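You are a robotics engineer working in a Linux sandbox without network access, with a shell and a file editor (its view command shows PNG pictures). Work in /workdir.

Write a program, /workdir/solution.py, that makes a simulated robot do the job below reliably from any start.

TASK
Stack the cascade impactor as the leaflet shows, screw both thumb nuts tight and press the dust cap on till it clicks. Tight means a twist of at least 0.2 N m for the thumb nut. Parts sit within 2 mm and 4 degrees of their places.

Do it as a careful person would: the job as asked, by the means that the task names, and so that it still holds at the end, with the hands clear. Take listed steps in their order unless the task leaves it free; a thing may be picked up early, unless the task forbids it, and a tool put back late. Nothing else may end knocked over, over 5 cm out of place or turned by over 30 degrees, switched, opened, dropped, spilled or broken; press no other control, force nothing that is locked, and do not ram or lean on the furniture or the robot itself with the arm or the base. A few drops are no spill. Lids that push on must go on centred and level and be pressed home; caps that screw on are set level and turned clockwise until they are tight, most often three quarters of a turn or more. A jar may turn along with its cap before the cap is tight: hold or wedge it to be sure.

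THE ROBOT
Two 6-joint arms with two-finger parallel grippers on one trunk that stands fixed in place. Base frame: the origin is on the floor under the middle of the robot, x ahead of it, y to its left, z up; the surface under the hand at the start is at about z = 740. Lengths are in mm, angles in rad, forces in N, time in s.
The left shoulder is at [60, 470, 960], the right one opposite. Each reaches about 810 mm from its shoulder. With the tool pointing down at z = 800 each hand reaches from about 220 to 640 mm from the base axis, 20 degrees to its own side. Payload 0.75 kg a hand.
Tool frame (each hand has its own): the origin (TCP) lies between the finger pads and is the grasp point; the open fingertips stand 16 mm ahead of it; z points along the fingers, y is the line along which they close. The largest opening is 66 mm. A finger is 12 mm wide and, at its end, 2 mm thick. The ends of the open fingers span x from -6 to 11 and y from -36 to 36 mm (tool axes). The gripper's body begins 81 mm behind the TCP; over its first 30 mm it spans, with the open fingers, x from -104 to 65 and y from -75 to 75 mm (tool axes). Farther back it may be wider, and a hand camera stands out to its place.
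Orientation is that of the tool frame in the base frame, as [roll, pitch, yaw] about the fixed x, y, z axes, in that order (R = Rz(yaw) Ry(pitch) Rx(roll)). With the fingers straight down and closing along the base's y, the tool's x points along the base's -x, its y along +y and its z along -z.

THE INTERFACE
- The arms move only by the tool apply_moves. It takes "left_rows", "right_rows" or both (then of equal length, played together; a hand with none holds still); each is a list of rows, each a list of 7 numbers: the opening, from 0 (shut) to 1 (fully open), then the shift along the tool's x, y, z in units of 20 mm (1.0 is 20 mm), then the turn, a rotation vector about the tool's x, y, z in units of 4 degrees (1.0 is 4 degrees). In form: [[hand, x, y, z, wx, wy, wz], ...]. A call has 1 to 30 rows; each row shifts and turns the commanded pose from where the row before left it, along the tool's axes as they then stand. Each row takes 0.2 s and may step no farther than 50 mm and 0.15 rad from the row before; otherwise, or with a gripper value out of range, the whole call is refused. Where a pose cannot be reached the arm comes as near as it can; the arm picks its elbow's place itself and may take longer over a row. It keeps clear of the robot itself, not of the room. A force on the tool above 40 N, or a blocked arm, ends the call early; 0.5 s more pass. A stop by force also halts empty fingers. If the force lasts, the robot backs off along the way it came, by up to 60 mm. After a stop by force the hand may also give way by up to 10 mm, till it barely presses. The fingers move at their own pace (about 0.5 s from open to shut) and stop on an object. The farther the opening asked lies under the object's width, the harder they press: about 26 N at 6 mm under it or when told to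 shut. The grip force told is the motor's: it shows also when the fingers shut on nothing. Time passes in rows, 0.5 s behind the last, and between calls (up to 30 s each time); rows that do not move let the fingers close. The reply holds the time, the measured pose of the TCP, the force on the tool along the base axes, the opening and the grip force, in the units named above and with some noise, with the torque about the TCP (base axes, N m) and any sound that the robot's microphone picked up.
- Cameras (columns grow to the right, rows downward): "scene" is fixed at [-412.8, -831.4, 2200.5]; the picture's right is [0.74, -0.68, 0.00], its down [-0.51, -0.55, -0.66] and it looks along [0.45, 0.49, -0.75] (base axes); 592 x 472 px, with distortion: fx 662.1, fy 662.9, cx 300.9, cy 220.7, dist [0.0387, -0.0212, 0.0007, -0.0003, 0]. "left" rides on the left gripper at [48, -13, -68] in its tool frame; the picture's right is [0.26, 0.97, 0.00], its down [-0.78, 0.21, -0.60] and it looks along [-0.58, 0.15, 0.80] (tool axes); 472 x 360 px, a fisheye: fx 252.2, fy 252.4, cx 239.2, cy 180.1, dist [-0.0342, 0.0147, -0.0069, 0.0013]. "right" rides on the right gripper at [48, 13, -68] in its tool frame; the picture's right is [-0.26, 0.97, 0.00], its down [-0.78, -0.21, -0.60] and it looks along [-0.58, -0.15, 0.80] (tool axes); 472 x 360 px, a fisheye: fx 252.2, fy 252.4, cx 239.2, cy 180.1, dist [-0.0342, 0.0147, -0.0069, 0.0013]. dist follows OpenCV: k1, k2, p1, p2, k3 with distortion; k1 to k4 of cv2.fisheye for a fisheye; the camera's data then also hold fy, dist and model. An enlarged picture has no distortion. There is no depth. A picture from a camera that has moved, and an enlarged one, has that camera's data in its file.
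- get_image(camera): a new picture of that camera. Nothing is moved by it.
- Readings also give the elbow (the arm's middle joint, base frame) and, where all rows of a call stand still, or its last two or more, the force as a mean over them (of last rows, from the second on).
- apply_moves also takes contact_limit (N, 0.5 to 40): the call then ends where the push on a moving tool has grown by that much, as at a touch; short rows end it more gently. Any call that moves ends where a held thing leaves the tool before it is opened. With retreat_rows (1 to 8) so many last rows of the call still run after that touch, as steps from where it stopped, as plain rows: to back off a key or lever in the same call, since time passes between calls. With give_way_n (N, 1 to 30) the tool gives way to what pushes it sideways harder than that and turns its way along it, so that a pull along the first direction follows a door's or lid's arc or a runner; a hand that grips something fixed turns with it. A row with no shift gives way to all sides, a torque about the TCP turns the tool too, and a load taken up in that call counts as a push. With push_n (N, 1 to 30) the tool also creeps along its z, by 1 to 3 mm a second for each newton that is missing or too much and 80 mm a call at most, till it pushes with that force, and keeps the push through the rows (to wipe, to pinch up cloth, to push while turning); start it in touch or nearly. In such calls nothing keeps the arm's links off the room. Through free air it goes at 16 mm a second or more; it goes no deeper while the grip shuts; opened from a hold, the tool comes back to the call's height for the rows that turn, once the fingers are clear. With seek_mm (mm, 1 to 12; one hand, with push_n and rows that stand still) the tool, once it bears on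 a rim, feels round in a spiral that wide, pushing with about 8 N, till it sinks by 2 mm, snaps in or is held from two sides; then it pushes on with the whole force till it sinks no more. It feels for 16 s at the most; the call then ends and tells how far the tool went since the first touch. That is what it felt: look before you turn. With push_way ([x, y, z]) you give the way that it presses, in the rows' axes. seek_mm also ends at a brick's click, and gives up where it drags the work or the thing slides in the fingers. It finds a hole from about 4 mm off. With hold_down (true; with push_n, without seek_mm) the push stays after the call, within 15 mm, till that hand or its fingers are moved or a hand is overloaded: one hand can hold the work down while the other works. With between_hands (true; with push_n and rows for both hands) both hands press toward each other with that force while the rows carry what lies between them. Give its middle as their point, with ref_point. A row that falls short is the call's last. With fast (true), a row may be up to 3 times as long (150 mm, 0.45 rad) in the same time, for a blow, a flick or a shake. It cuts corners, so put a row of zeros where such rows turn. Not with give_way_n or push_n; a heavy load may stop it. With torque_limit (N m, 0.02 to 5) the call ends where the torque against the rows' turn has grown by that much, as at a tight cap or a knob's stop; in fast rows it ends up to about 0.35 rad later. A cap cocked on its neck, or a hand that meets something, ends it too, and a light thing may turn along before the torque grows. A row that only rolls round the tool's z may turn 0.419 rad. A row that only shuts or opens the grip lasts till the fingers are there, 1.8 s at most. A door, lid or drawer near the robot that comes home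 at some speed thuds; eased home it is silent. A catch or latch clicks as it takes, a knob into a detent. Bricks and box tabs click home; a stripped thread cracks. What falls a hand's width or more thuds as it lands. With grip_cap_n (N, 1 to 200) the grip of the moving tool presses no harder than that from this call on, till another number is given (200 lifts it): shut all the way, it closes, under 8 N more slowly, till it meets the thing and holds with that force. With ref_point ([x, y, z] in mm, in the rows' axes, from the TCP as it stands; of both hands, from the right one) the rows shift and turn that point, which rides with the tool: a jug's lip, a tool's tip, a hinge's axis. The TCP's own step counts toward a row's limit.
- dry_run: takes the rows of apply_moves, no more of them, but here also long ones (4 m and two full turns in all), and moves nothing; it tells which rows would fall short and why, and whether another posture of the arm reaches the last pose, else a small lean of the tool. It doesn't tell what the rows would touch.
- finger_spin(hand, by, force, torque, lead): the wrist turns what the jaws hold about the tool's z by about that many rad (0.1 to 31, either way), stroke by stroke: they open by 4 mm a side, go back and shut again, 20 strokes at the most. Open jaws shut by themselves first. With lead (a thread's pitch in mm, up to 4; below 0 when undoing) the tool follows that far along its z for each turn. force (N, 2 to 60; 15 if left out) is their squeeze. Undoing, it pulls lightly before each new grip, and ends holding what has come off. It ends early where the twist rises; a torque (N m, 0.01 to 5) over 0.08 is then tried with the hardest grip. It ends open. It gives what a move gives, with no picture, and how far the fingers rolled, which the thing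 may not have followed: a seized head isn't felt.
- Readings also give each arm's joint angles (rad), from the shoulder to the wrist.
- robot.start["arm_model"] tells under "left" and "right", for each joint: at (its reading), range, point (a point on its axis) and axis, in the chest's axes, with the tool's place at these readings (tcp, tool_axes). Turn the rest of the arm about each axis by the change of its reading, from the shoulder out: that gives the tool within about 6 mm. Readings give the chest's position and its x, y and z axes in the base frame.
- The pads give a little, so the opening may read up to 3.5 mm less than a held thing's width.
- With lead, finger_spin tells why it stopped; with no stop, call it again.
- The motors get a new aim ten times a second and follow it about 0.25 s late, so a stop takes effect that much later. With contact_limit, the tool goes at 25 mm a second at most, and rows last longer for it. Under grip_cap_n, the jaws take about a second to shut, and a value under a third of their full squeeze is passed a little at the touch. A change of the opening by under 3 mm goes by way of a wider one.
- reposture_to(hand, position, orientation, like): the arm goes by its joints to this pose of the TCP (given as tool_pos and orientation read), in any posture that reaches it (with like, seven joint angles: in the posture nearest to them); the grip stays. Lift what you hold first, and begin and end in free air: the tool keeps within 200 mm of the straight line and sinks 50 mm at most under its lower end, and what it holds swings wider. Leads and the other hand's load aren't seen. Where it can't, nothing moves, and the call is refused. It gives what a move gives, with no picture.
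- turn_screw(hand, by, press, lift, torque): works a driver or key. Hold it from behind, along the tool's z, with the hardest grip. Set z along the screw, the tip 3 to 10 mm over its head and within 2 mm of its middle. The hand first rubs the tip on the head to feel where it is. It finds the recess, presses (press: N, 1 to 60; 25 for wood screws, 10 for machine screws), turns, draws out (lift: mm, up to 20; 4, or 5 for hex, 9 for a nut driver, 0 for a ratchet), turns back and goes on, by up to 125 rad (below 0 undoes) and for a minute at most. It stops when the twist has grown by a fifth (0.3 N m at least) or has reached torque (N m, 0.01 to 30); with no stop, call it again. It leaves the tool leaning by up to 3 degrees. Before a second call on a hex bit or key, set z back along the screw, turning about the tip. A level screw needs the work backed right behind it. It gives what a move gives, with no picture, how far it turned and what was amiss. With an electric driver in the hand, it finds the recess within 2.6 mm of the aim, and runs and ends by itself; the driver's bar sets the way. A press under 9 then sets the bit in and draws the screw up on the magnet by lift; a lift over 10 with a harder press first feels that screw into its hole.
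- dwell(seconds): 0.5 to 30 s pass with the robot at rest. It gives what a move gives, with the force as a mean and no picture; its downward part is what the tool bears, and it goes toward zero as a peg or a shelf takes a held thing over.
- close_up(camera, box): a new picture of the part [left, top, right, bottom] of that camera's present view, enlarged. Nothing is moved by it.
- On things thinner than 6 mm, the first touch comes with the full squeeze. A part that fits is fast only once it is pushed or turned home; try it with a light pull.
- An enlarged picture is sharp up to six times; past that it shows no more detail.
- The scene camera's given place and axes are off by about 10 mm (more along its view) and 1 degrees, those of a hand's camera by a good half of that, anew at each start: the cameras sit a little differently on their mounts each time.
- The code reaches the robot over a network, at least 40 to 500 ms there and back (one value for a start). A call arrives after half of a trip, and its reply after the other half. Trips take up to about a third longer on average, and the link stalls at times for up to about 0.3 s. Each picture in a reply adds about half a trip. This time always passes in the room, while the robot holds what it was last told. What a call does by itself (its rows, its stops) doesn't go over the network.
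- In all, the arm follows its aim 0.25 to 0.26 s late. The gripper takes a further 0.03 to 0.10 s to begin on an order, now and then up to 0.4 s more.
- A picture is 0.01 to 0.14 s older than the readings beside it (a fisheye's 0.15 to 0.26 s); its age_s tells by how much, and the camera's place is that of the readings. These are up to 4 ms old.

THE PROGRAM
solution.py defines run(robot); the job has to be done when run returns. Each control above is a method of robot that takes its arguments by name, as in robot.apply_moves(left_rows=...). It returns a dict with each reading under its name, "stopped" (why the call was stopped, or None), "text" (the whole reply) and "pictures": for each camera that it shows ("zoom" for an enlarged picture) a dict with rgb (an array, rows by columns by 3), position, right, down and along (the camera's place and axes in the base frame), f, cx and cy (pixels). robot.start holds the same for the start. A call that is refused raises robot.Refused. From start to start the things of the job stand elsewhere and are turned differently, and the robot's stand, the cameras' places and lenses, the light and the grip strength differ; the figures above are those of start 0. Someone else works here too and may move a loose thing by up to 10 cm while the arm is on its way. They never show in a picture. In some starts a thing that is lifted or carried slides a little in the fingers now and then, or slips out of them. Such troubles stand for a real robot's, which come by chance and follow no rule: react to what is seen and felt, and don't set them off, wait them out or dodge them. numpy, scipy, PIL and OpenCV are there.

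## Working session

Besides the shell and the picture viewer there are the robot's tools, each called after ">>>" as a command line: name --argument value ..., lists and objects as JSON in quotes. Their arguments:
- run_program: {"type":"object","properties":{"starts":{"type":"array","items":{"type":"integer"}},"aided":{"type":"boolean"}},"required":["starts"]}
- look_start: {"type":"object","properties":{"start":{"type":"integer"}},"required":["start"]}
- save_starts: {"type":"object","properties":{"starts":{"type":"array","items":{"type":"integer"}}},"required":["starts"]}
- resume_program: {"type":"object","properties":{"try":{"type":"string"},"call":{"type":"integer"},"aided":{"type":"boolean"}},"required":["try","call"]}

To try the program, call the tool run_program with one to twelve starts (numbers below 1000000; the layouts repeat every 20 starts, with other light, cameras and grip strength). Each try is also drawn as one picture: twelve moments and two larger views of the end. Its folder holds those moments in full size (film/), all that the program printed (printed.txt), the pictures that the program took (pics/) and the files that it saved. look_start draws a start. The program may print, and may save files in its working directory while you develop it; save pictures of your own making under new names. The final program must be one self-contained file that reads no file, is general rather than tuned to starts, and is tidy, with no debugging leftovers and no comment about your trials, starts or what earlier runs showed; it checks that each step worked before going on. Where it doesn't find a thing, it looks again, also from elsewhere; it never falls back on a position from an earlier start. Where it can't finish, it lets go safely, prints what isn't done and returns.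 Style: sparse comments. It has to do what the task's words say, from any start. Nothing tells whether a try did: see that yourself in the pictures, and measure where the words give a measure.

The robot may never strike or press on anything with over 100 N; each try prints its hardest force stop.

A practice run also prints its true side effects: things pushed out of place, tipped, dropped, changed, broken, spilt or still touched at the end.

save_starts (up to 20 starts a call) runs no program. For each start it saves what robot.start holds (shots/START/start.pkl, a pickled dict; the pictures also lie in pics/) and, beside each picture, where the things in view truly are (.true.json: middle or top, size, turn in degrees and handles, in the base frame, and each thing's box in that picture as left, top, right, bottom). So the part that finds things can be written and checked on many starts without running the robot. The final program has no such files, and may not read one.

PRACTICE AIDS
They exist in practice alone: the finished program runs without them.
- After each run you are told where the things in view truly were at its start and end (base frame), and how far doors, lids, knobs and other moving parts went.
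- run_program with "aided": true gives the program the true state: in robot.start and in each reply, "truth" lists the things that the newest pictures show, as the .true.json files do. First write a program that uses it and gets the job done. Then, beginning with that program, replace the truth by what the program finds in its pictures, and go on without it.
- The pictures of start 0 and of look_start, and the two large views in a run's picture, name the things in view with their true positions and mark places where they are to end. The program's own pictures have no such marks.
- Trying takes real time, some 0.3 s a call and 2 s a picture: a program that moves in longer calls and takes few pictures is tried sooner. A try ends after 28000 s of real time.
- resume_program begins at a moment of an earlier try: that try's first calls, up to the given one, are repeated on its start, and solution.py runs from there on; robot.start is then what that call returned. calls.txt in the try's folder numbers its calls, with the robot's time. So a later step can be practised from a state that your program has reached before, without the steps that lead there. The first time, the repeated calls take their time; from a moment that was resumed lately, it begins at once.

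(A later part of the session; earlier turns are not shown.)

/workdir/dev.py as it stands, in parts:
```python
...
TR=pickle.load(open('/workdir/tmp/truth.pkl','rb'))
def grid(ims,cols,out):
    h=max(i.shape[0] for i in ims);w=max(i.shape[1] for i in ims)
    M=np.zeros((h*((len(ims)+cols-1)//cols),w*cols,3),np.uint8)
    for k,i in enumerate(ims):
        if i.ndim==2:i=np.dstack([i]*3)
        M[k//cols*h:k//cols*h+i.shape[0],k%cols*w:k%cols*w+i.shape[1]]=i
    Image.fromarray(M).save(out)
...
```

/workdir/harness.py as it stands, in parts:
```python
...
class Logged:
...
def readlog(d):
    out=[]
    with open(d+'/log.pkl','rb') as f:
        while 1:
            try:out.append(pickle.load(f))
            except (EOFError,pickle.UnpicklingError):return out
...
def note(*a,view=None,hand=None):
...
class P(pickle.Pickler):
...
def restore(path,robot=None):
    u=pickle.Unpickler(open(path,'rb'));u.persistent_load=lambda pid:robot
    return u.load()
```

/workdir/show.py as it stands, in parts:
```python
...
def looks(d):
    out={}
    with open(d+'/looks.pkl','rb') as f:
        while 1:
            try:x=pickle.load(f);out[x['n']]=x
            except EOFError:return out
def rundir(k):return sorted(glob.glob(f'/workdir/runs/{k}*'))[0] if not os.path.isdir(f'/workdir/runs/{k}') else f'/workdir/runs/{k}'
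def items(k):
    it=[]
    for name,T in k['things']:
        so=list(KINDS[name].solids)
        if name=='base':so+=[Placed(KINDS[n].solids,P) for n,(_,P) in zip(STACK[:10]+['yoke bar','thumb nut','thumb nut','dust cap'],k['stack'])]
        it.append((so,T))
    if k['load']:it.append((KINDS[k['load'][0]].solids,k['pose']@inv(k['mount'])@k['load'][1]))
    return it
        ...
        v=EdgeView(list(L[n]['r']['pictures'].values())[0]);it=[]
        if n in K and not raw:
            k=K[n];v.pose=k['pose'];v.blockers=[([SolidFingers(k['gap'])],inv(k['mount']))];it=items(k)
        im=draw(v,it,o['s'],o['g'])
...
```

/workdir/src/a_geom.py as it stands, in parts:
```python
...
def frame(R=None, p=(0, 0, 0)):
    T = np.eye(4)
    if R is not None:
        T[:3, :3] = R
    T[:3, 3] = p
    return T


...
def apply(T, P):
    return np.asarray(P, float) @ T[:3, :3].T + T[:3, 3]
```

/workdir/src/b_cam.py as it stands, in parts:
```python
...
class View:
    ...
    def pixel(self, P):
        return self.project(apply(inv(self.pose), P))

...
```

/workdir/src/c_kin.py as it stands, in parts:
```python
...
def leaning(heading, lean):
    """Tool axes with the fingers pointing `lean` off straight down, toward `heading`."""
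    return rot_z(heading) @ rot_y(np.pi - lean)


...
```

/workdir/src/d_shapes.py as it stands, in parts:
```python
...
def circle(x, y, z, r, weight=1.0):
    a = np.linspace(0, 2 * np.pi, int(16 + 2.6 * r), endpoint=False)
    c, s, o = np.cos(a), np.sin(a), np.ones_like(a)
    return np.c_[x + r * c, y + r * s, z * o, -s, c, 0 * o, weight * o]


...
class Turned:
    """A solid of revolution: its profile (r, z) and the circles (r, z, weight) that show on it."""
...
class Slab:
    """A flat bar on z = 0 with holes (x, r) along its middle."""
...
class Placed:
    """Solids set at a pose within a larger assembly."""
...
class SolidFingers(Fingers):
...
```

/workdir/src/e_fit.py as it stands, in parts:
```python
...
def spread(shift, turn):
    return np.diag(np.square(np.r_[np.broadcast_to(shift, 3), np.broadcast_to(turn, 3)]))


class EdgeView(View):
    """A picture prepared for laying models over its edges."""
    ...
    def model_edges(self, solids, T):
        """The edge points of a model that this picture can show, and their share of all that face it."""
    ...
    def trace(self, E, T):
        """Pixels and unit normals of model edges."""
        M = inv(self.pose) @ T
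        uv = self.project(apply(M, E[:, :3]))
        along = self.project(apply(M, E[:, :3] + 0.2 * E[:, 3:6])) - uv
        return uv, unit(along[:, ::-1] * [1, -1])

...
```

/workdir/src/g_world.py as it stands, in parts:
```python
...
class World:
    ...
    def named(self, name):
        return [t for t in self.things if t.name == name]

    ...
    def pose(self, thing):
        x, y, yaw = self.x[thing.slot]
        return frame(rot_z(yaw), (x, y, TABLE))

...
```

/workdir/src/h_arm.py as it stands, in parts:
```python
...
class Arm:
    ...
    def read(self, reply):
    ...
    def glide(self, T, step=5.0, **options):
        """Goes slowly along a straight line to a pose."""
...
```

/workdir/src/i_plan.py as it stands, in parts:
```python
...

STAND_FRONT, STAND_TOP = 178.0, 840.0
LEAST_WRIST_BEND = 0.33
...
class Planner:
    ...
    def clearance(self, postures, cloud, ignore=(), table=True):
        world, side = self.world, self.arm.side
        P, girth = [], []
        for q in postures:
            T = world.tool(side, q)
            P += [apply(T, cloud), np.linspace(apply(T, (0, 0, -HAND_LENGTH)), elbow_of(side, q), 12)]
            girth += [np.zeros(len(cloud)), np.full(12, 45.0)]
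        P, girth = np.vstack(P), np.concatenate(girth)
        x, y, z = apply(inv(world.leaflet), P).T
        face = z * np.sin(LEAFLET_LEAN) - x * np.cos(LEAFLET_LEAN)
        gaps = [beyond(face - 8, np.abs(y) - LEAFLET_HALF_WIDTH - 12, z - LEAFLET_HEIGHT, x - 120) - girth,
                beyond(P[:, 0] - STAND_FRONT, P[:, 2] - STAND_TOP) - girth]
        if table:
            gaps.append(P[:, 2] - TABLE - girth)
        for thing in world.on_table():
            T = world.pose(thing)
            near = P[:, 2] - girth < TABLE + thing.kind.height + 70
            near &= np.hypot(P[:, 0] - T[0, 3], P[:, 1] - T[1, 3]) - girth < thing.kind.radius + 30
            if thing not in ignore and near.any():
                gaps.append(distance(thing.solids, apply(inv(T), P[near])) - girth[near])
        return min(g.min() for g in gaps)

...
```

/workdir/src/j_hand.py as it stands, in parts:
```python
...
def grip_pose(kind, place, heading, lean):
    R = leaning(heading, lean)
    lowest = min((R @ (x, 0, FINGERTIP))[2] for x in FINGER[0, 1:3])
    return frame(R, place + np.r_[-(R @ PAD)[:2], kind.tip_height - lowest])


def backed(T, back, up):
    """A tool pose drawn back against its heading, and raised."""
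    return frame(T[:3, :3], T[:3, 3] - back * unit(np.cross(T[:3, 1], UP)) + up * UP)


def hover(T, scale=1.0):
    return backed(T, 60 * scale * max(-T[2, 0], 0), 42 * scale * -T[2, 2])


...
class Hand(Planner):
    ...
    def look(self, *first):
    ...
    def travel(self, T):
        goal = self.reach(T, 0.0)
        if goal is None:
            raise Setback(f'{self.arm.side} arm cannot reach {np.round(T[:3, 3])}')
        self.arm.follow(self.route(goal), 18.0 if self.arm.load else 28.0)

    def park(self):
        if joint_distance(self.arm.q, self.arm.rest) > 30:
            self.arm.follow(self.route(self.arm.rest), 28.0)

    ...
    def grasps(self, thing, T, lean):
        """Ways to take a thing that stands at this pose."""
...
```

View /workdir/tmp/a.png

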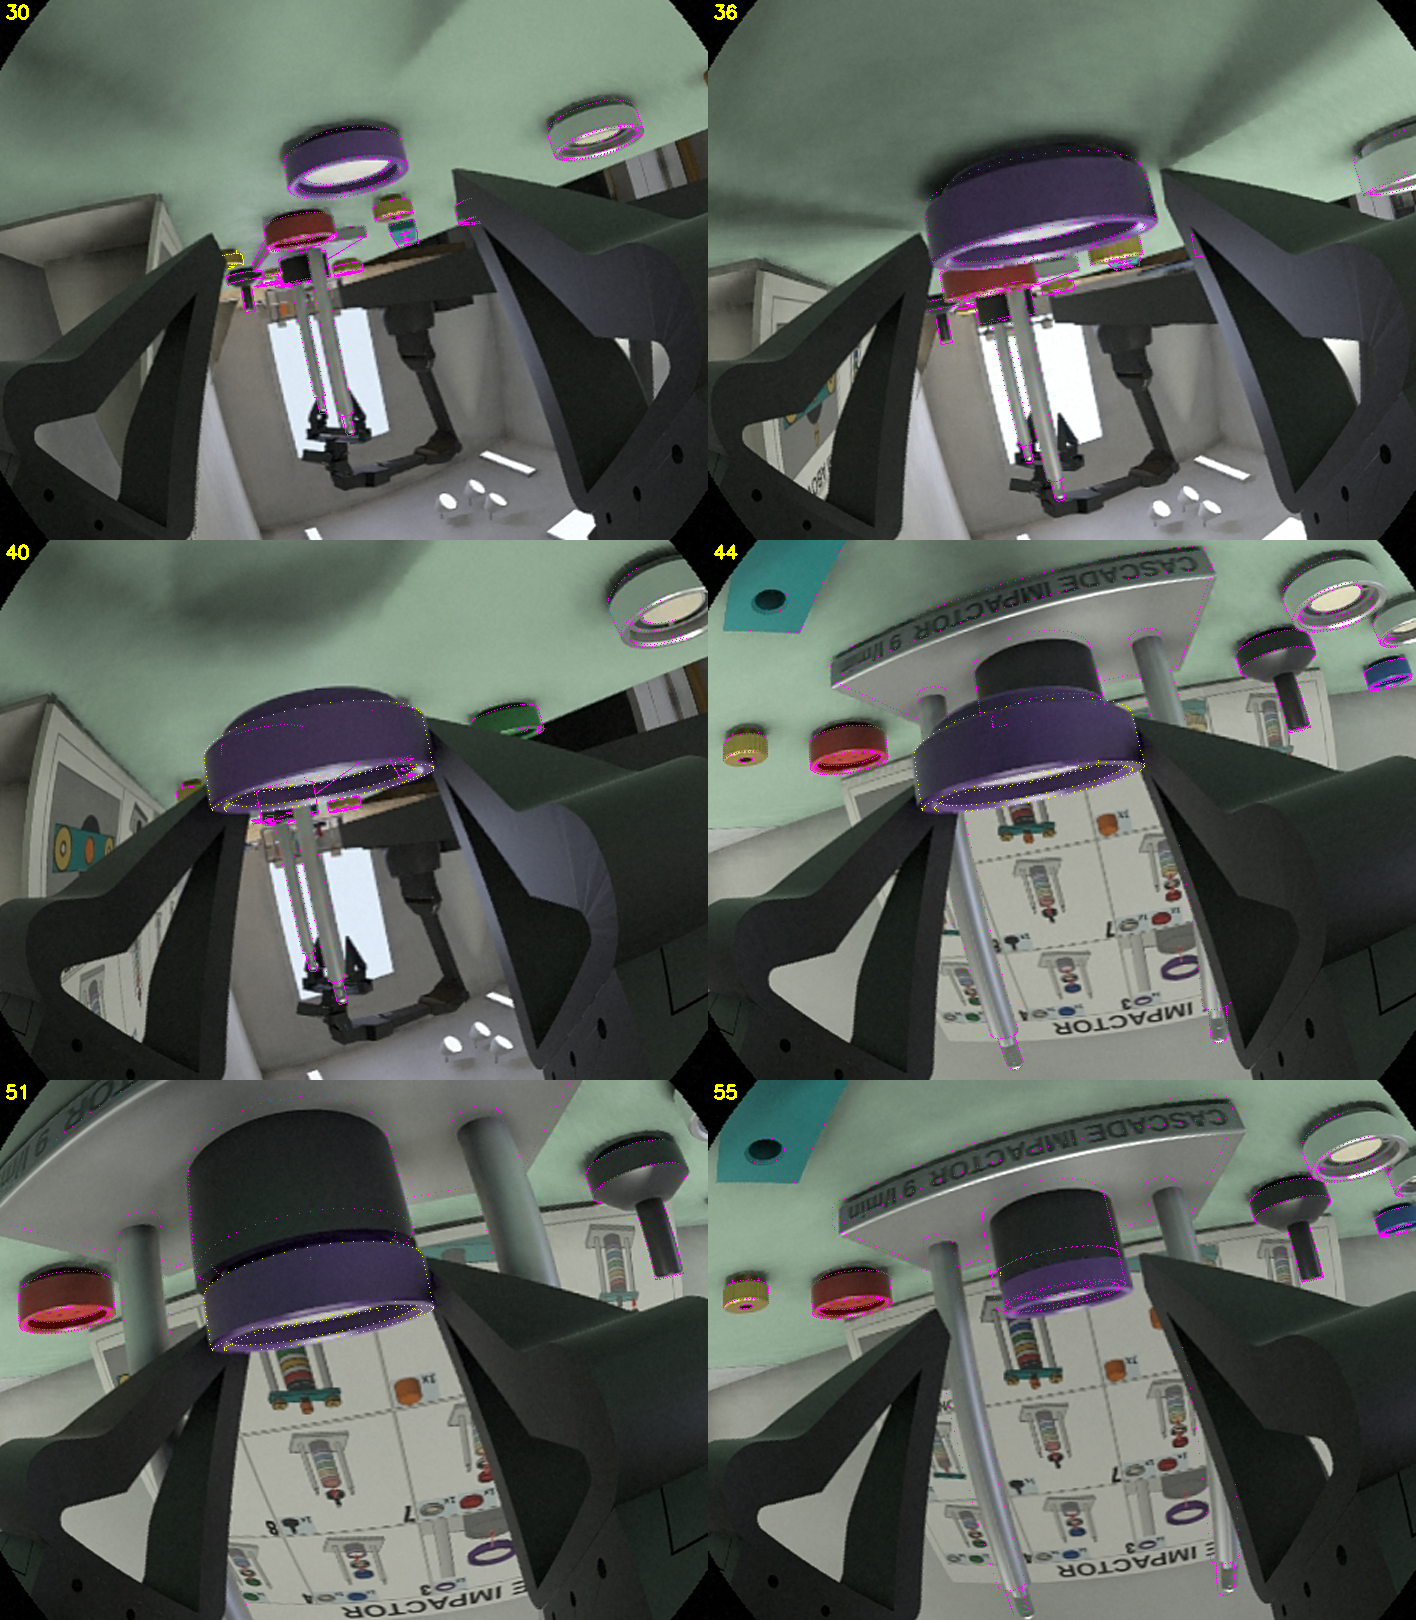

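View /workdir/runs/009_start33/film.png

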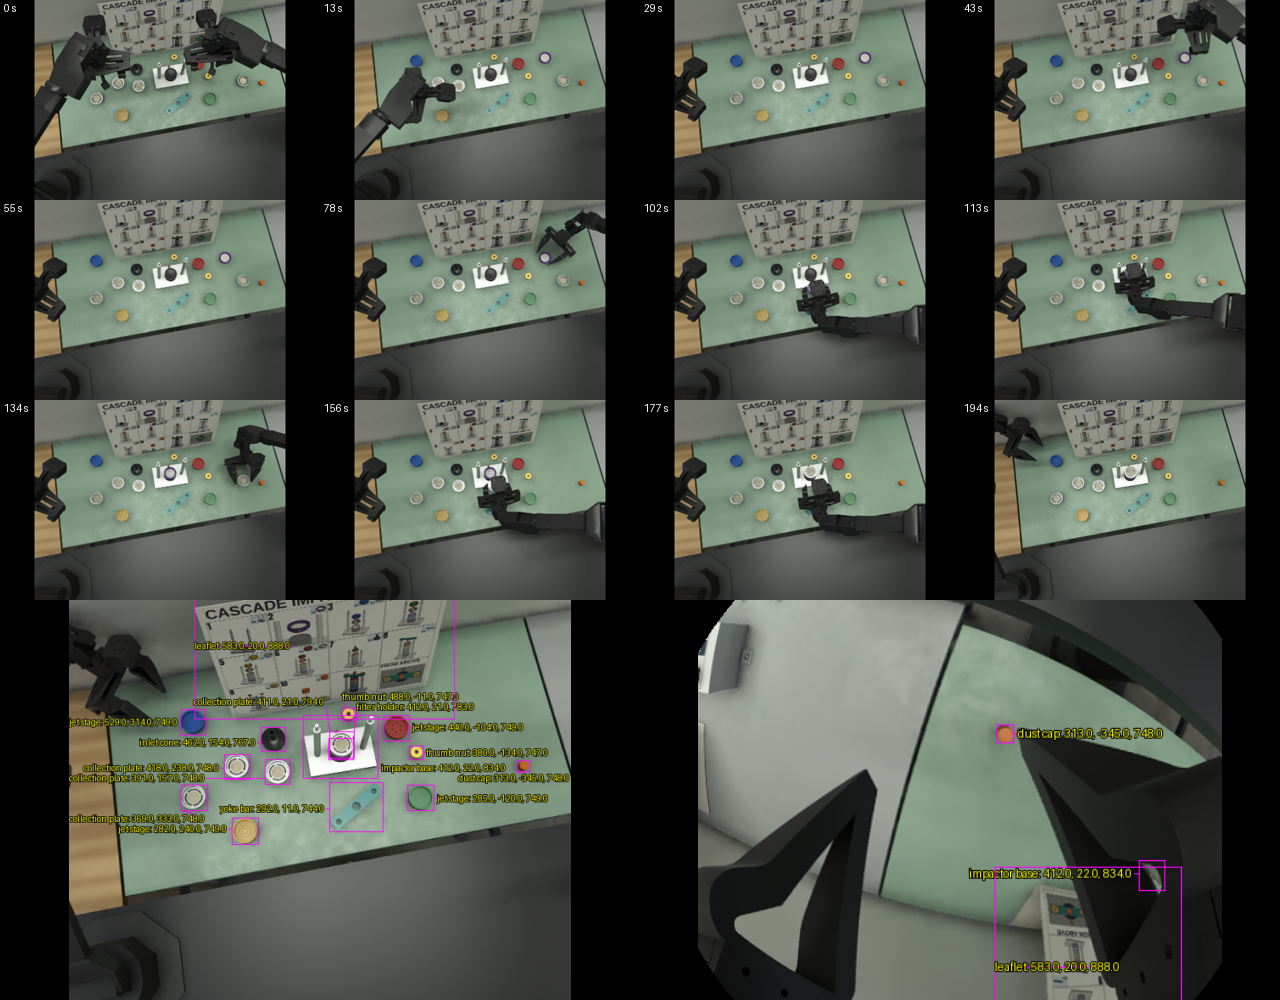

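```bash
cd /workdir && export OMP_NUM_THREADS=1 && cat > tr.py <<'E'
# tr.py RUN : changes of the truth over a try
import sys;sys.path.insert(0,'/workdir')
from show import *
L=readlog(rundir(sys.argv[1]));seen=set();lo=int(sys.argv[2]) if len(sys.argv)>2 else 29;hi=int(sys.argv[3]) if len(sys.argv)>3 else 1e9
only=sys.argv[4] if len(sys.argv)>4 else ''
for d in L:
    out=[]
    for t in d['r'].get('truth') or []:
        k=(t['name'],tuple(t['centre']),t.get('yaw'),t.get('tilt'))
        if k not in seen and abs(t['centre'][1])<600 and only in t['name']:out.append(f"{t['name'][:8]} {[int(x) for x in t['centre']]} y{t.get('yaw'):.0f} t{t.get('tilt')}")
        seen.add(k)
    if out and lo<=d['n']<=hi:print(d['n'],' | '.join(out))
E
python3 tr.py 009; python3 - <<'E'
import sys;sys.path.insert(0,'/workdir')
from show import *
L=readlog(rundir('009'));r=L[-1]['r']
j=restore(glob.glob('runs/009*/state_2*')[0]);a=j.hands[0].arm;a.read(r)
print(a.pose[:3,3],apply(a.pose,j.hands[0].body)[:,0].max(),apply(a.pose,(0,0,-200)),r['left_ft_force'],j.world.leaflet[:3,3])
print(r['text'][-600:])
for s in range(20):
    l=[t for t in TR[s] if t['name']=='leaflet'][0]
    print(s,int(max(t['centre'][0]+t['size'][0]/2 for t in TR[s] if t['name']!='leaflet' and abs(t['centre'][1])<600)-l['centre'][0]+57.5),end='; ')
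E
```

```text
37 filter h [450, -221, 748] y14 t0
39 filter h [449, -221, 783] y14 t0
41 filter h [378, -174, 874] y-44 t66
42 filter h [340, 25, 812] y-105 t2
43 filter h [346, 24, 803] y-105 t2
45 filter h [409, 21, 790] y-105 t1
47 filter h [409, 20, 786] y-105 t1
48 filter h [410, 21, 786] y-105 t1
50 filter h [411, 21, 786] y-106 t3
52 impactor [412, 22, 834] y-91 t0 | filter h [411, 23, 783] y-106 t0
63 collecti [336, -269, 748] y35 t1
65 collecti [336, -269, 784] y35 t1
67 collecti [315, -267, 836] y-35 t69
68 collecti [352, 19, 813] y-144 t16
71 filter h [412, 23, 783] y-107 t0 | collecti [405, 28, 803] y-143 t12
73 collecti [410, 24, 802] y-144 t11
74 collecti [412, 23, 798] y-144 t9
76 collecti [411, 22, 798] y-145 t9
77 filter h [412, 22, 783] y-107 t0 | collecti [411, 21, 797] y-145 t8
79 collecti [411, 22, 795] y-145 t3
81 filter h [412, 21, 783] y-106 t0 | collecti [411, 21, 794] y-145 t0
[546.52 365.25 851.57] 666.4115366185591 [624.58 476.19 998.54] [4.7, 1.5, 0.5] [528.  26. 740.]
, -0.208, -2.545]
right_ft_force: [0.8, 0.5, 1.9]
right_ft_torque: [-0.07, 0.09, 0.04]
right_finger_gap: 55.4
right_finger_force: 0.0
right_joint angles: [0.264, -0.222, 0.0, 2.004, -0.073, 1.555, -0.326]
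right_elbow: [51.9, -472.0, 1266.0]
left joints allow a turn about the tool's z of: [1.047, -4.887]
chest position: [0.1, 0.1, 960.1]
chest axes: [[1.0, 0.0, 0.0], [0.0, 1.0, 0.0], [0.0, 0.0, 1.0]]
stops so far: 1, the hardest at 40 N
stopped in row 29 (left hand): the force on the tool passed its limit at 40 N (the readings are from after the stop); the commanded pose is now the measured one
0 73; 1 37; 2 40; 3 33; 4 21; 5 -15; 6 79; 7 17; 8 81; 9 4; 10 72; 11 80; 12 24; 13 28; 14 37; 15 66; 16 73; 17 62; 18 -22; 19 80; 
```

```bash
cd /workdir && export OMP_NUM_THREADS=1
python3 show.py 009 62 66 70 78 80 84 -r -s 2 -b 90,20,390,240 -c 2
```

```text
(no output)
```

View /workdir/tmp/a.png

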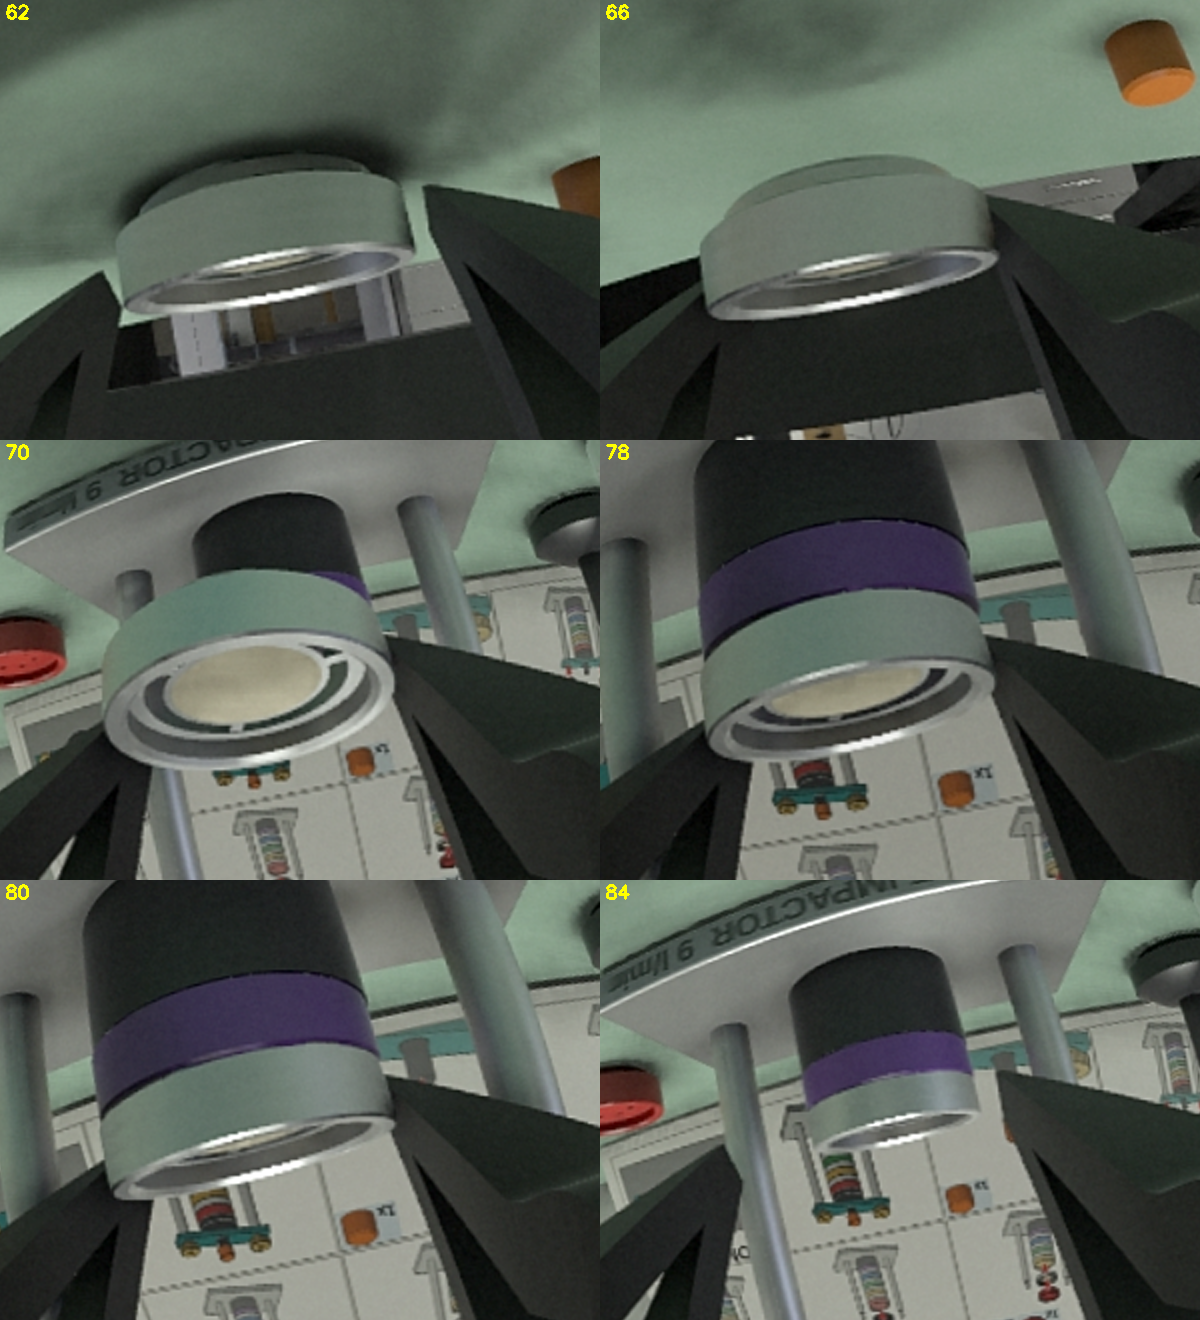

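```bash
cd /workdir && export OMP_NUM_THREADS=1 && python3 - <<'E'
s=open('src/i_plan.py').read()
s=s.replace("P[:, 2] - STAND_TOP) - girth]","P[:, 2] - STAND_TOP) - girth,\n                world.leaflet[0, 3] + WALL_BEHIND_LEAFLET - P[:, 0] - girth]")
s=s.replace("STAND_FRONT, STAND_TOP = 178.0, 840.0","STAND_FRONT, STAND_TOP, WALL_BEHIND_LEAFLET = 178.0, 840.0, 120.0")
open('src/i_plan.py','w').write(s)
E
cat > solution.py <<'E'
import sys,glob;sys.path[:0]=['/workdir/src','/workdir']
from harness import *
from k_job import *
def run(robot):
    robot=Logged(robot);job=restore(glob.glob('/workdir/runs/009*/state_2*')[0],robot);W=job.world
    L,R=job.hands
    def zoom(h,P,size):
        u,v=h.view.pixel(P);r=size*252/np.linalg.norm(P-h.view.pose[:3,3])
        robot.close_up(camera=h.arm.side,box=[int(max(u-r,0)),int(max(v-r,0)),int(min(u+r,471)),int(min(v+r,359))]);note('zoom')
    B=W.pose(W.base)
    for z,back in((100,70),(170,70)):
        R.travel(backed(frame(leaning(0,0.8),B[:3,3]+z*UP),back,0));R.look(W.base)
    stud=apply(B,(48,0,178))
    for lean,back,up in ((0.8,22,22),(0.3,5,40)):
        R.travel(backed(frame(leaning(0.3,lean),stud),back,up));R.look(W.base);zoom(R,stud,20)
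    for h,names in ((R,['thumb nut','dust cap','yoke bar','green stage']),(L,['inlet cone','collection plate'])):
        for name in names:
            t=max((t for t in W.named(name) if t.loose),key=lambda t:abs(W.pose(t)[1,3]))
            for lean,sc in ((0.87,0.15),(0.2,0.3)):
                g=h.grasps(t,W.pose(t),lean)
                if not g:continue
                note(name,lean);h.arm.opening=66
                G=lambda:grip_pose(t.kind,W.pose(t)[:3,3],g[0].heading,lean)
                h.travel(hover(G(),1.3));h.look(t);h.arm.glide(hover(G(),sc));h.look(t);zoom(h,W.pose(t)[:3,3]+UP*t.kind.height/2,min(t.kind.radius,28)*1.35)
                h.arm.glide(hover(G(),1.3))
        h.park()
E
```

```text
(no output)
```

>>> resume_program --try "009_start33" --call 84 --aided true

```text
start 33: the program crashed; ended at 185 s after 7 calls; force stops 0; side effects: none; picture: runs/010_start33/film.png
truly, at the start (base frame, mm): impactor base middle [410.0, 20.0, 834.0], turned -90.0 degrees; filter holder middle [447.0, -222.0, 748.0], turned 15.0 degrees; collection plate middle [335.0, -272.0, 748.0], turned 35.0 degrees; jet stage middle [529.0, 314.0, 749.0], turned -139.0 degrees; collection plate middle [418.0, 238.0, 748.0], turned -135.0 degrees; jet stage middle [285.0, -120.0, 749.0], turned 82.0 degrees; collection plate middle [391.0, 157.0, 748.0], turned 6.0 degrees; jet stage middle [282.0, 240.0, 749.0], turned 23.0 degrees; collection plate middle [369.0, 333.0, 748.0], turned -74.0 degrees; jet stage middle [440.0, -104.0, 749.0], turned 164.0 degrees; inlet cone middle [462.0, 154.0, 767.0], turned -99.0 degrees; yoke bar middle [292.0, 11.0, 744.0], turned -59.0 degrees; thumb nut middle [488.0, -11.0, 747.0], turned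 -38.0 degrees; thumb nut middle [380.0, -134.0, 747.0], turned 88.0 degrees; dust cap middle [313.0, -345.0, 748.0], turned -77.0 degrees; leaflet middle [583.0, 20.0, 888.0], turned -90.0 degrees
truly, at the end (base frame, mm): impactor base middle [412.0, 22.0, 834.0], turned -91.0 degrees; filter holder middle [412.0, 21.0, 783.0], turned -106.0 degrees; collection plate middle [411.0, 21.0, 794.0], turned -145.0 degrees; jet stage middle [529.0, 314.0, 749.0], turned -139.0 degrees; collection plate middle [418.0, 238.0, 748.0], turned -135.0 degrees; jet stage middle [285.0, -120.0, 749.0], turned 82.0 degrees; collection plate middle [391.0, 157.0, 748.0], turned 6.0 degrees; jet stage middle [282.0, 240.0, 749.0], turned 23.0 degrees; collection plate middle [369.0, 333.0, 748.0], turned -74.0 degrees; jet stage middle [440.0, -104.0, 749.0], turned 164.0 degrees; inlet cone middle [462.0, 154.0, 767.0], turned -99.0 degrees; yoke bar middle [292.0, 11.0, 744.0], turned -59.0 degrees; thumb nut middle [488.0, -11.0, 747.0], turned -38.0 degrees; thumb nut middle [380.0, -134.0, 747.0], turned 88.0 degrees; dust cap middle [313.0, -345.0, 748.0], turned -77.0 degrees; leaflet middle [583.0, 20.0, 888.0], turned -90.0 degrees
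Traceback (most recent call last):
  File "solution.py", line 15, in run
    R.travel(backed(frame(leaning(0.3,lean),stud),back,up));R.look(W.base);zoom(R,stud,20)
    ~~~~~~~~^^^^^^^^^^^^^^^^^^^^^^^^^^^^^^^^^^^^^^^^^^^^^^^
  File "/workdir/src/j_hand.py", line 54, in travel
    raise Setback(f'{self.arm.side} arm cannot reach {np.round(T[:3, 3])}')
h_arm.Setback: right arm cannot reach [411.  68. 958.]
```

```bash
cd /workdir && cut -c1-100 runs/010*/out.txt
```

```text
2 look right [] 5 [-0.4  0.5 -1.  -3.8 -5.5  4.4]
4 look right [] 5 [-0.5  0.8  0.7  1.9 -2.   0.1]
6 look right [] 3 [ 0.2 -0.1  1.   3.6  3.4  1.3]
7 zoom
```

```bash
cd /workdir && sed -i 's/stud=apply(B,(48,0,178))/stud=apply(B,(-48,0,178))/; s/leaning(0.3,lean),stud/leaning(0.1,lean),stud/' solution.py
```

```text
(no output)
```

>>> resume_program --try "009_start33" --call 84 --aided true

```text
start 33: the program ran to its end; ended at 353 s after 79 calls; force stops 0; side effects: none; picture: runs/011_start33/film.png
truly, at the start (base frame, mm): impactor base middle [410.0, 20.0, 834.0], turned -90.0 degrees; filter holder middle [447.0, -222.0, 748.0], turned 15.0 degrees; collection plate middle [335.0, -272.0, 748.0], turned 35.0 degrees; jet stage middle [529.0, 314.0, 749.0], turned -139.0 degrees; collection plate middle [418.0, 238.0, 748.0], turned -135.0 degrees; jet stage middle [285.0, -120.0, 749.0], turned 82.0 degrees; collection plate middle [391.0, 157.0, 748.0], turned 6.0 degrees; jet stage middle [282.0, 240.0, 749.0], turned 23.0 degrees; collection plate middle [369.0, 333.0, 748.0], turned -74.0 degrees; jet stage middle [440.0, -104.0, 749.0], turned 164.0 degrees; inlet cone middle [462.0, 154.0, 767.0], turned -99.0 degrees; yoke bar middle [292.0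, 11.0, 744.0], turned -59.0 degrees; thumb nut middle [488.0, -11.0, 747.0], turned -38.0 degrees; thumb nut middle [380.0, -134.0, 747.0], turned 88.0 degrees; dust cap middle [313.0, -345.0, 748.0], turned -77.0 degrees; leaflet middle [583.0, 20.0, 888.0], turned -90.0 degrees
truly, at the end (base frame, mm): impactor base middle [412.0, 22.0, 834.0], turned -91.0 degrees; filter holder middle [412.0, 21.0, 783.0], turned -106.0 degrees; collection plate middle [411.0, 21.0, 794.0], turned -145.0 degrees; jet stage middle [529.0, 314.0, 749.0], turned -139.0 degrees; collection plate middle [418.0, 238.0, 748.0], turned -135.0 degrees; jet stage middle [285.0, -120.0, 749.0], turned 82.0 degrees; collection plate middle [391.0, 157.0, 748.0], turned 6.0 degrees; jet stage middle [282.0, 240.0, 749.0], turned 23.0 degrees; collection plate middle [369.0, 333.0, 748.0], turned -74.0 degrees; jet stage middle [440.0, -104.0, 749.0], turned 164.0 degrees; inlet cone middle [462.0, 154.0, 767.0], turned -99.0 degrees; yoke bar middle [292.0, 11.0, 744.0], turned -59.0 degrees; thumb nut middle [488.0, -11.0, 747.0], turned -38.0 degrees; thumb nut middle [380.0, -134.0, 747.0], turned 88.0 degrees; dust cap middle [313.0, -345.0, 748.0], turned -77.0 degrees
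```

```bash
cd /workdir && cut -c1-70 runs/011*/out.txt
```

```text
2 look right [] 5 [-0.2  0.2 -1.1 -3.5 -3.9  4. ]
4 look right [] 5 [-0.5  0.8  0.7  2.  -2.1 -0.2]
6 look right [] 3 [ 0.6 -0.3  0.3  2.3 -0.9  0.3]
7 zoom
9 look right [] 5 [ 0.5  0.3  0.2  0.1  5.1 -0.7]
10 zoom
10 thumb nut 0.87
12 look right [] 5 [ 0.9  0.2  0.1 -0.7 -1.3 -6.6]
14 look right [] 2 [-0.4  0.3 -0.1 -0.5  0.3 -0.7]
15 zoom
16 thumb nut 0.2
18 look right [] 2 [-0.   0.2  0.3  0.1  0.5  3. ]
20 look right [] 2 [-0.2 -0.  -0.4 -0.4  0.2 -0. ]
21 zoom
22 dust cap 0.87
25 look right [] 2 [ 0.4 -0.5 -0.   2.  -0.8  0.2]
27 look right [] 1 [ 0.1 -0.  -0.4 -0.2  0.2 -0.1]
28 zoom
29 dust cap 0.2
31 look right [] 1 [-0.8 -0.1  0.4 -0.8  0.3  0. ]
33 look right [] 1 [ 0.1  0.  -0.2  0.1 -0.2 -0.1]
34 zoom
35 yoke bar 0.2
37 look right [] 2 [ 0.1  0.2  0.4  3.4 -0.2  1.2]
39 look right [] 3 [-0.2 -0.2 -1.1  2.4  7.3 -1.4]
40 zoom
41 green stage 0.87
43 look right [] 3 [ 0.1 -0.7  0.6 -2.9 -3.6  1.4]
45 look right [] 1 [ 0.2  0.   0.2 -0.5 -0.5 -0.3]
46 zoom
47 green stage 0.2
49 look right [] 2 [ 0.   0.1 -0.1 -0.6 -0.9 -0.1]
51 look right [] 2 [-0.3  0.2 -0.5 -2.4  1.7  2. ]
52 zoom
54 inlet cone 0.87
56 look left [] 5 [-2.1  0.6 -1.   2.5  4.5  1.2]
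58 look left [] 4 [ 0.3 -0.  -0.5 -5.7 -0.2 -1.5]
59 zoom
60 inlet cone 0.2
62 look left [] 3 [ 0.  -0.2 -0.2  1.  -3.4 -0.4]
64 look left [] 3 [-0.   0.3 -0.5 -1.1 -2.7 -0.4]
65 zoom
66 collection plate 0.87
68 look left [] 6 [ 0.4  0.4 -0.1  0.5  3.  -1.5]
70 look left [] 3 [-0.6  0.3 -0.4 -0.2 -3.2 -0.7]
71 zoom
72 collection plate 0.2
74 look left [] 3 [ 0.7 -0.1  0.4 -0.8 -0.7  2. ]
76 look left [] 3 [ 0.1  0.2  0.   0.7 -0.7  0.6]
77 zoom
```

```bash
cd /workdir && export OMP_NUM_THREADS=1 && python3 - <<'E'
s=open('show.py').read()
s=s.replace("        if n in K and not raw:\n            k=K[n];","        if (n in K or n-1 in K) and not raw:\n            k=K.get(n) or K[n-1];")
open('show.py','w').write(s)
E
python3 show.py 011 7 10 15 21 28 40 46 52 59 65 71 77 -s 1 -c 3 -g 1.3
```

```text
(no output)
```

View /workdir/tmp/a.png

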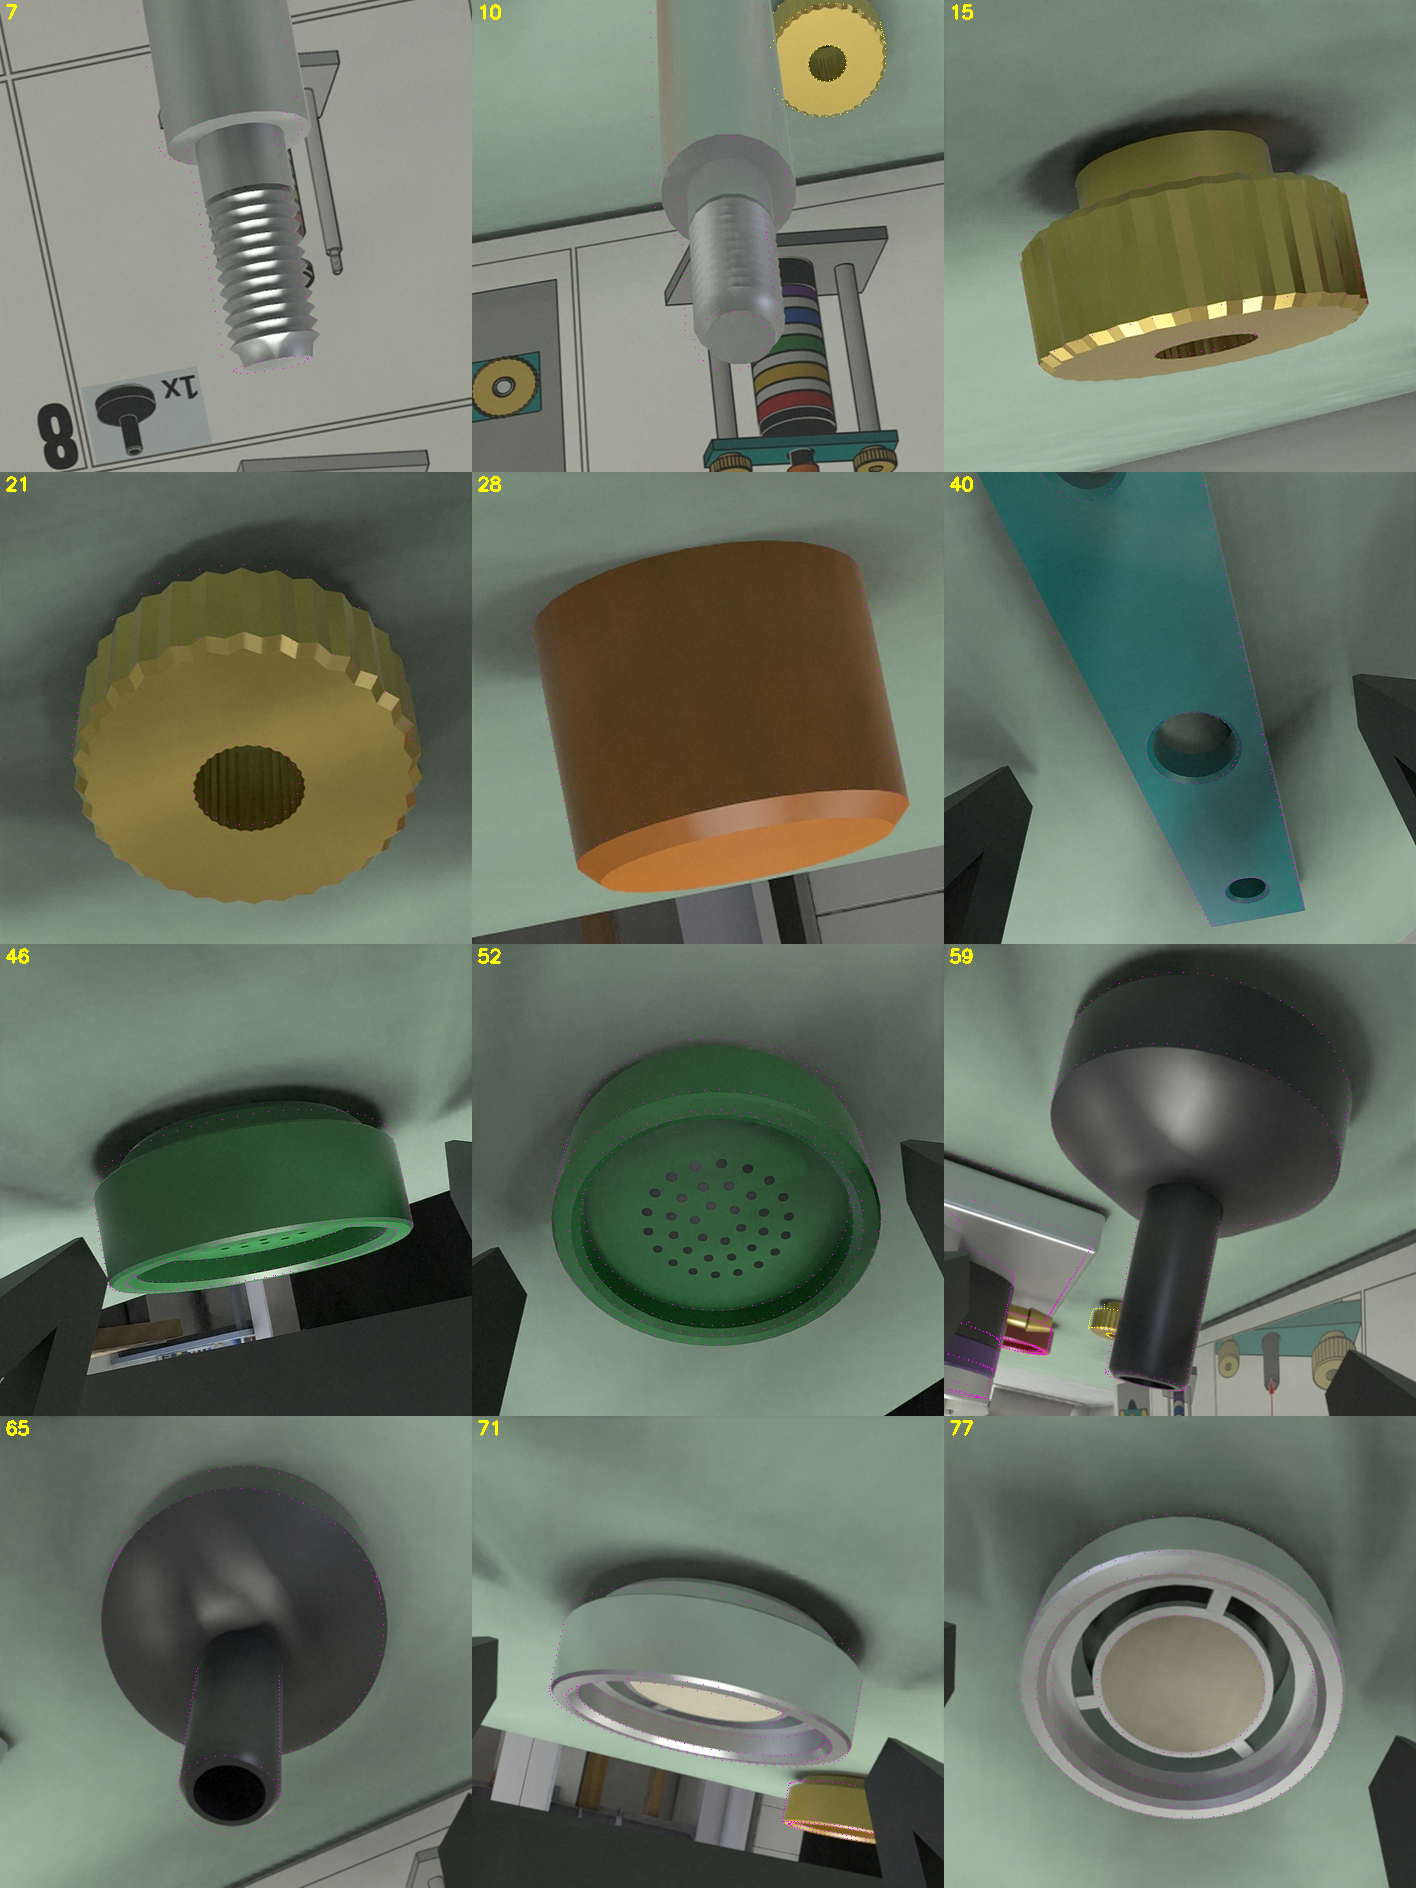

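```bash
cd /workdir && export OMP_NUM_THREADS=1 && cat > tmp/dims.py <<'E'
import sys;sys.path.insert(0,'/workdir')
from show import *
def views(spec,name):
    out=[]
    for run,ns in spec:
        d=rundir(run);L=readlog(d);K=looks(d)
        for n in ns:
            k=K.get(n) or K[n-1];v=EdgeView(list(L[n]['r']['pictures'].values())[0]);v.pose=k['pose'];v.n=n;v.k=k
            v.blockers=[([SolidFingers(k['gap'])],inv(k['mount']))]
            if k['load'] and k['load'][0]==name:v.T=k['pose']@inv(k['mount'])@k['load'][1]
            else:
                v.T=min((T for nm,T in k['things'] if nm==name),key=lambda T:np.linalg.norm(T[:3,3]-(v.pose@inv(k['mount']))[:3,3]))
                if k['load']:v.blockers.append((KINDS[k['load'][0]].solids,inv(k['mount'])@k['load'][1]))
            out.append(v)
    return out
def solve(V,model,p,steps=(1.0,0.5,0.25,0.12),slack=spread(1.5,0.02)):
    def score(p,w,keep=False):
        tot=0
        for v in V:
            k=max(1,v.f[0]/600);so=model(v,**p)
            f=v.fit(so,v.T,slack,widths=(w*k*2,w*k*1.5,w*k,w*k) if keep else (w*k,w*k));tot+=f.match
            if keep:v.T=f.pose;v.so=so
        return tot/len(V)
    for st in steps:
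        w=max(0.6,st*1.5)
        for rep in range(2):
            score(p,w,True);best=score(p,w)
            for k in p:
                for sg in (1,-1):
                    while 1:
                        q=dict(p);q[k]+=sg*st;s=score(q,w)
                        if s>best+0.001:best,p=s,q
                        else:break
        print(st,round(best,3),{k:round(x,2) for k,x in p.items()},flush=True)
    score(p,w,True);return p
def pic(v,sc):
    im=cv2.resize((255*(v.rgb/255.)**(1/1.3)).astype(np.uint8),None,fx=sc,fy=sc,interpolation=cv2.INTER_CUBIC)
    for p in v.trace(v.model_edges(v.so,v.T)[0],v.T)[0]:
        x,y=np.round((p+.5)*sc-1).astype(int);im[y:y+2,x:x+2]=(255,0,255)
    return im
def ringm(h,marks=lambda **k:[]):
    def m(v,sp,c,r1,r2,c2,d,rs,cs,**k):
        return [Turned([(0,0),(rs-cs,0),(rs,cs),(rs,sp),(25,sp),(25,h-c),(25-c,h),(r1,h),(r2,h-c2),(r2,h-d),(0,h-d)],
          [(25,sp,1),(25,h-c,1),(25-c,h,1),(r1,h,1),(r2,h-c2,1),(r2,h-d,1),(rs,cs,1)]+marks(z=h-d,**k))]
    return m
if __name__=='__main__':
  w=sys.argv[1];R=dict(sp=4,c=0.5,r1=22.3,r2=20.8,c2=1.5,d=5,rs=20.3,cs=1)
  if w=='stage':V=views([('011',(46,52))],'green stage');solve(V,ringm(19),R,(.25,.12))
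  if w=='plate':V=views([('011',(71,77)),('009',(66,))],'collection plate');solve(V,ringm(16,lambda z,a,b,c3:[(a,z,1),(b,z,1),(c3,z,1)]),dict(R,a=13,b=14.3,c3=17.5),(.25,.12))
  if w=='cone':
    V=views([('011',(59,65,58,64,56))],'inlet cone')
    solve(V,lambda v,z0,z1,z2,r,c,ri:[Turned([(0,0),(20.3,0),(20.3,z0),(25,z0),(25,z1),(r,z2),(r,55-c),(r-c,55),(0,55)],[(25,z0,1),(25,z1,1),(r,z2,1),(r-c,55,1),(ri,55,1)])],dict(z0=4,z1=14,z2=24,r=7,c=.8,ri=5),(.5,.25,.12))
  if w=='nut':
    V=views([('011',(15,21,14,20))],'thumb nut')
    solve(V,lambda v,r,rc,z,c,ri,h:[Turned([(ri,0),(rc,0),(rc,z),(r,z),(r,h-c),(r-c,h),(ri,h)],[(rc,0,1),(r,z,1),(r,h-c,1),(r-c,h,1),(ri,h,2)])],dict(r=13.3,rc=8,z=5.3,c=.8,ri=4.2,h=15),(.25,.12),spread(0.3,.02))
  if w=='cap':
    V=views([('011',(28,34))],'dust cap')
    solve(V,lambda v,c,c2,h:[Turned([(0,0),(10,0),(10,h-c),(10-c2,h),(0,h)],[(10,0,1),(10,h-c,1),(10-c2,h,1)])],dict(c=1,c2=1,h=15),(.25,.12))
  if w=='yoke':
    V=views([('011',(37,39,40))],'yoke bar')
    def m(v,o,a,b,c):
        s=Slab(124,26,9,[(-o,a),(0,b),(o,a)]);s.fixed=np.vstack([s.fixed]+[circle(x,0,9-c,r-c,1) for x,r in s.holes]);return [s]
    solve(V,m,dict(o=48,a=5.8,b=8.8,c=1),(.5,.25,.12))
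  if w=='base':
    V=views([('011',(2,4,6,7,9,10)),('009',(44,46,55,84))],'base')
    def m(v,o,r,sh,cup,t,rs):
        so=[Slab(140,90,t),Turned([(0,t),(25,t),(25,cup),(0,cup)],[(25,t,1),(25,cup,1)])]+[Turned([(0,t),(r,t),(r,sh),(rs,sh),(rs,187.5),(3,189),(0,189)],[(r,t,1),(r,sh,2),(3,189,1)],(s*o,0)) for s in(-1,1)]
        return so+[Placed(SHAPES[n],frame(None,(cup-4+12*i)*UP)) for i,(n,_) in enumerate(zip(('filter','plate'),v.k['stack']))]
    solve(V,m,dict(o=48,r=6,sh=168,cup=39,t=10,rs=3.8),(1,.5,.25))
    V=[V[k] for k in (0,1,3,7)]
  grid([pic(v,1.4) for v in V[:4]],2,f'tmp/d_{w}.png')
E
(python3 tmp/dims.py base > tmp/o1.txt 2>&1 & for w in stage plate cone nut cap yoke; do echo $w; python3 tmp/dims.py $w | tail -1; done; wait); cat tmp/o1.txt
```

```text
stage
0.12 0.664 {'sp': 4.5, 'c': 0.5, 'r1': 22.17, 'r2': 20.93, 'c2': 1.13, 'd': 5.5, 'rs': 20.42, 'cs': 1}
plate
0.12 0.695 {'sp': 3.13, 'c': 0.5, 'r1': 22.17, 'r2': 20.93, 'c2': 1.25, 'd': 5.62, 'rs': 20.3, 'cs': 1.13, 'a': 13.25, 'b': 14.55, 'c3': 18.0}
cone
0.12 0.671 {'z0': 4.12, 'z1': 14.24, 'z2': 26.0, 'r': 7, 'c': 2.17, 'ri': 4.88}
nut
0.12 0.73 {'r': 13.42, 'rc': 7.87, 'z': 5.8, 'c': 0.8, 'ri': 4.32, 'h': 15}
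cap
0.12 0.864 {'c': 1.12, 'c2': 1.24, 'h': 15.24}
yoke
0.12 0.827 {'o': 48, 'a': 5.55, 'b': 8.8, 'c': 1}
1 0.722 {'o': 48, 'r': 6, 'sh': 168, 'cup': 38, 't': 12, 'rs': 3.8}
0.5 0.587 {'o': 48, 'r': 6, 'sh': 168, 'cup': 38, 't': 12, 'rs': 3.8}
0.25 0.571 {'o': 48.25, 'r': 6.25, 'sh': 168.25, 'cup': 38, 't': 12, 'rs': 3.8}
```

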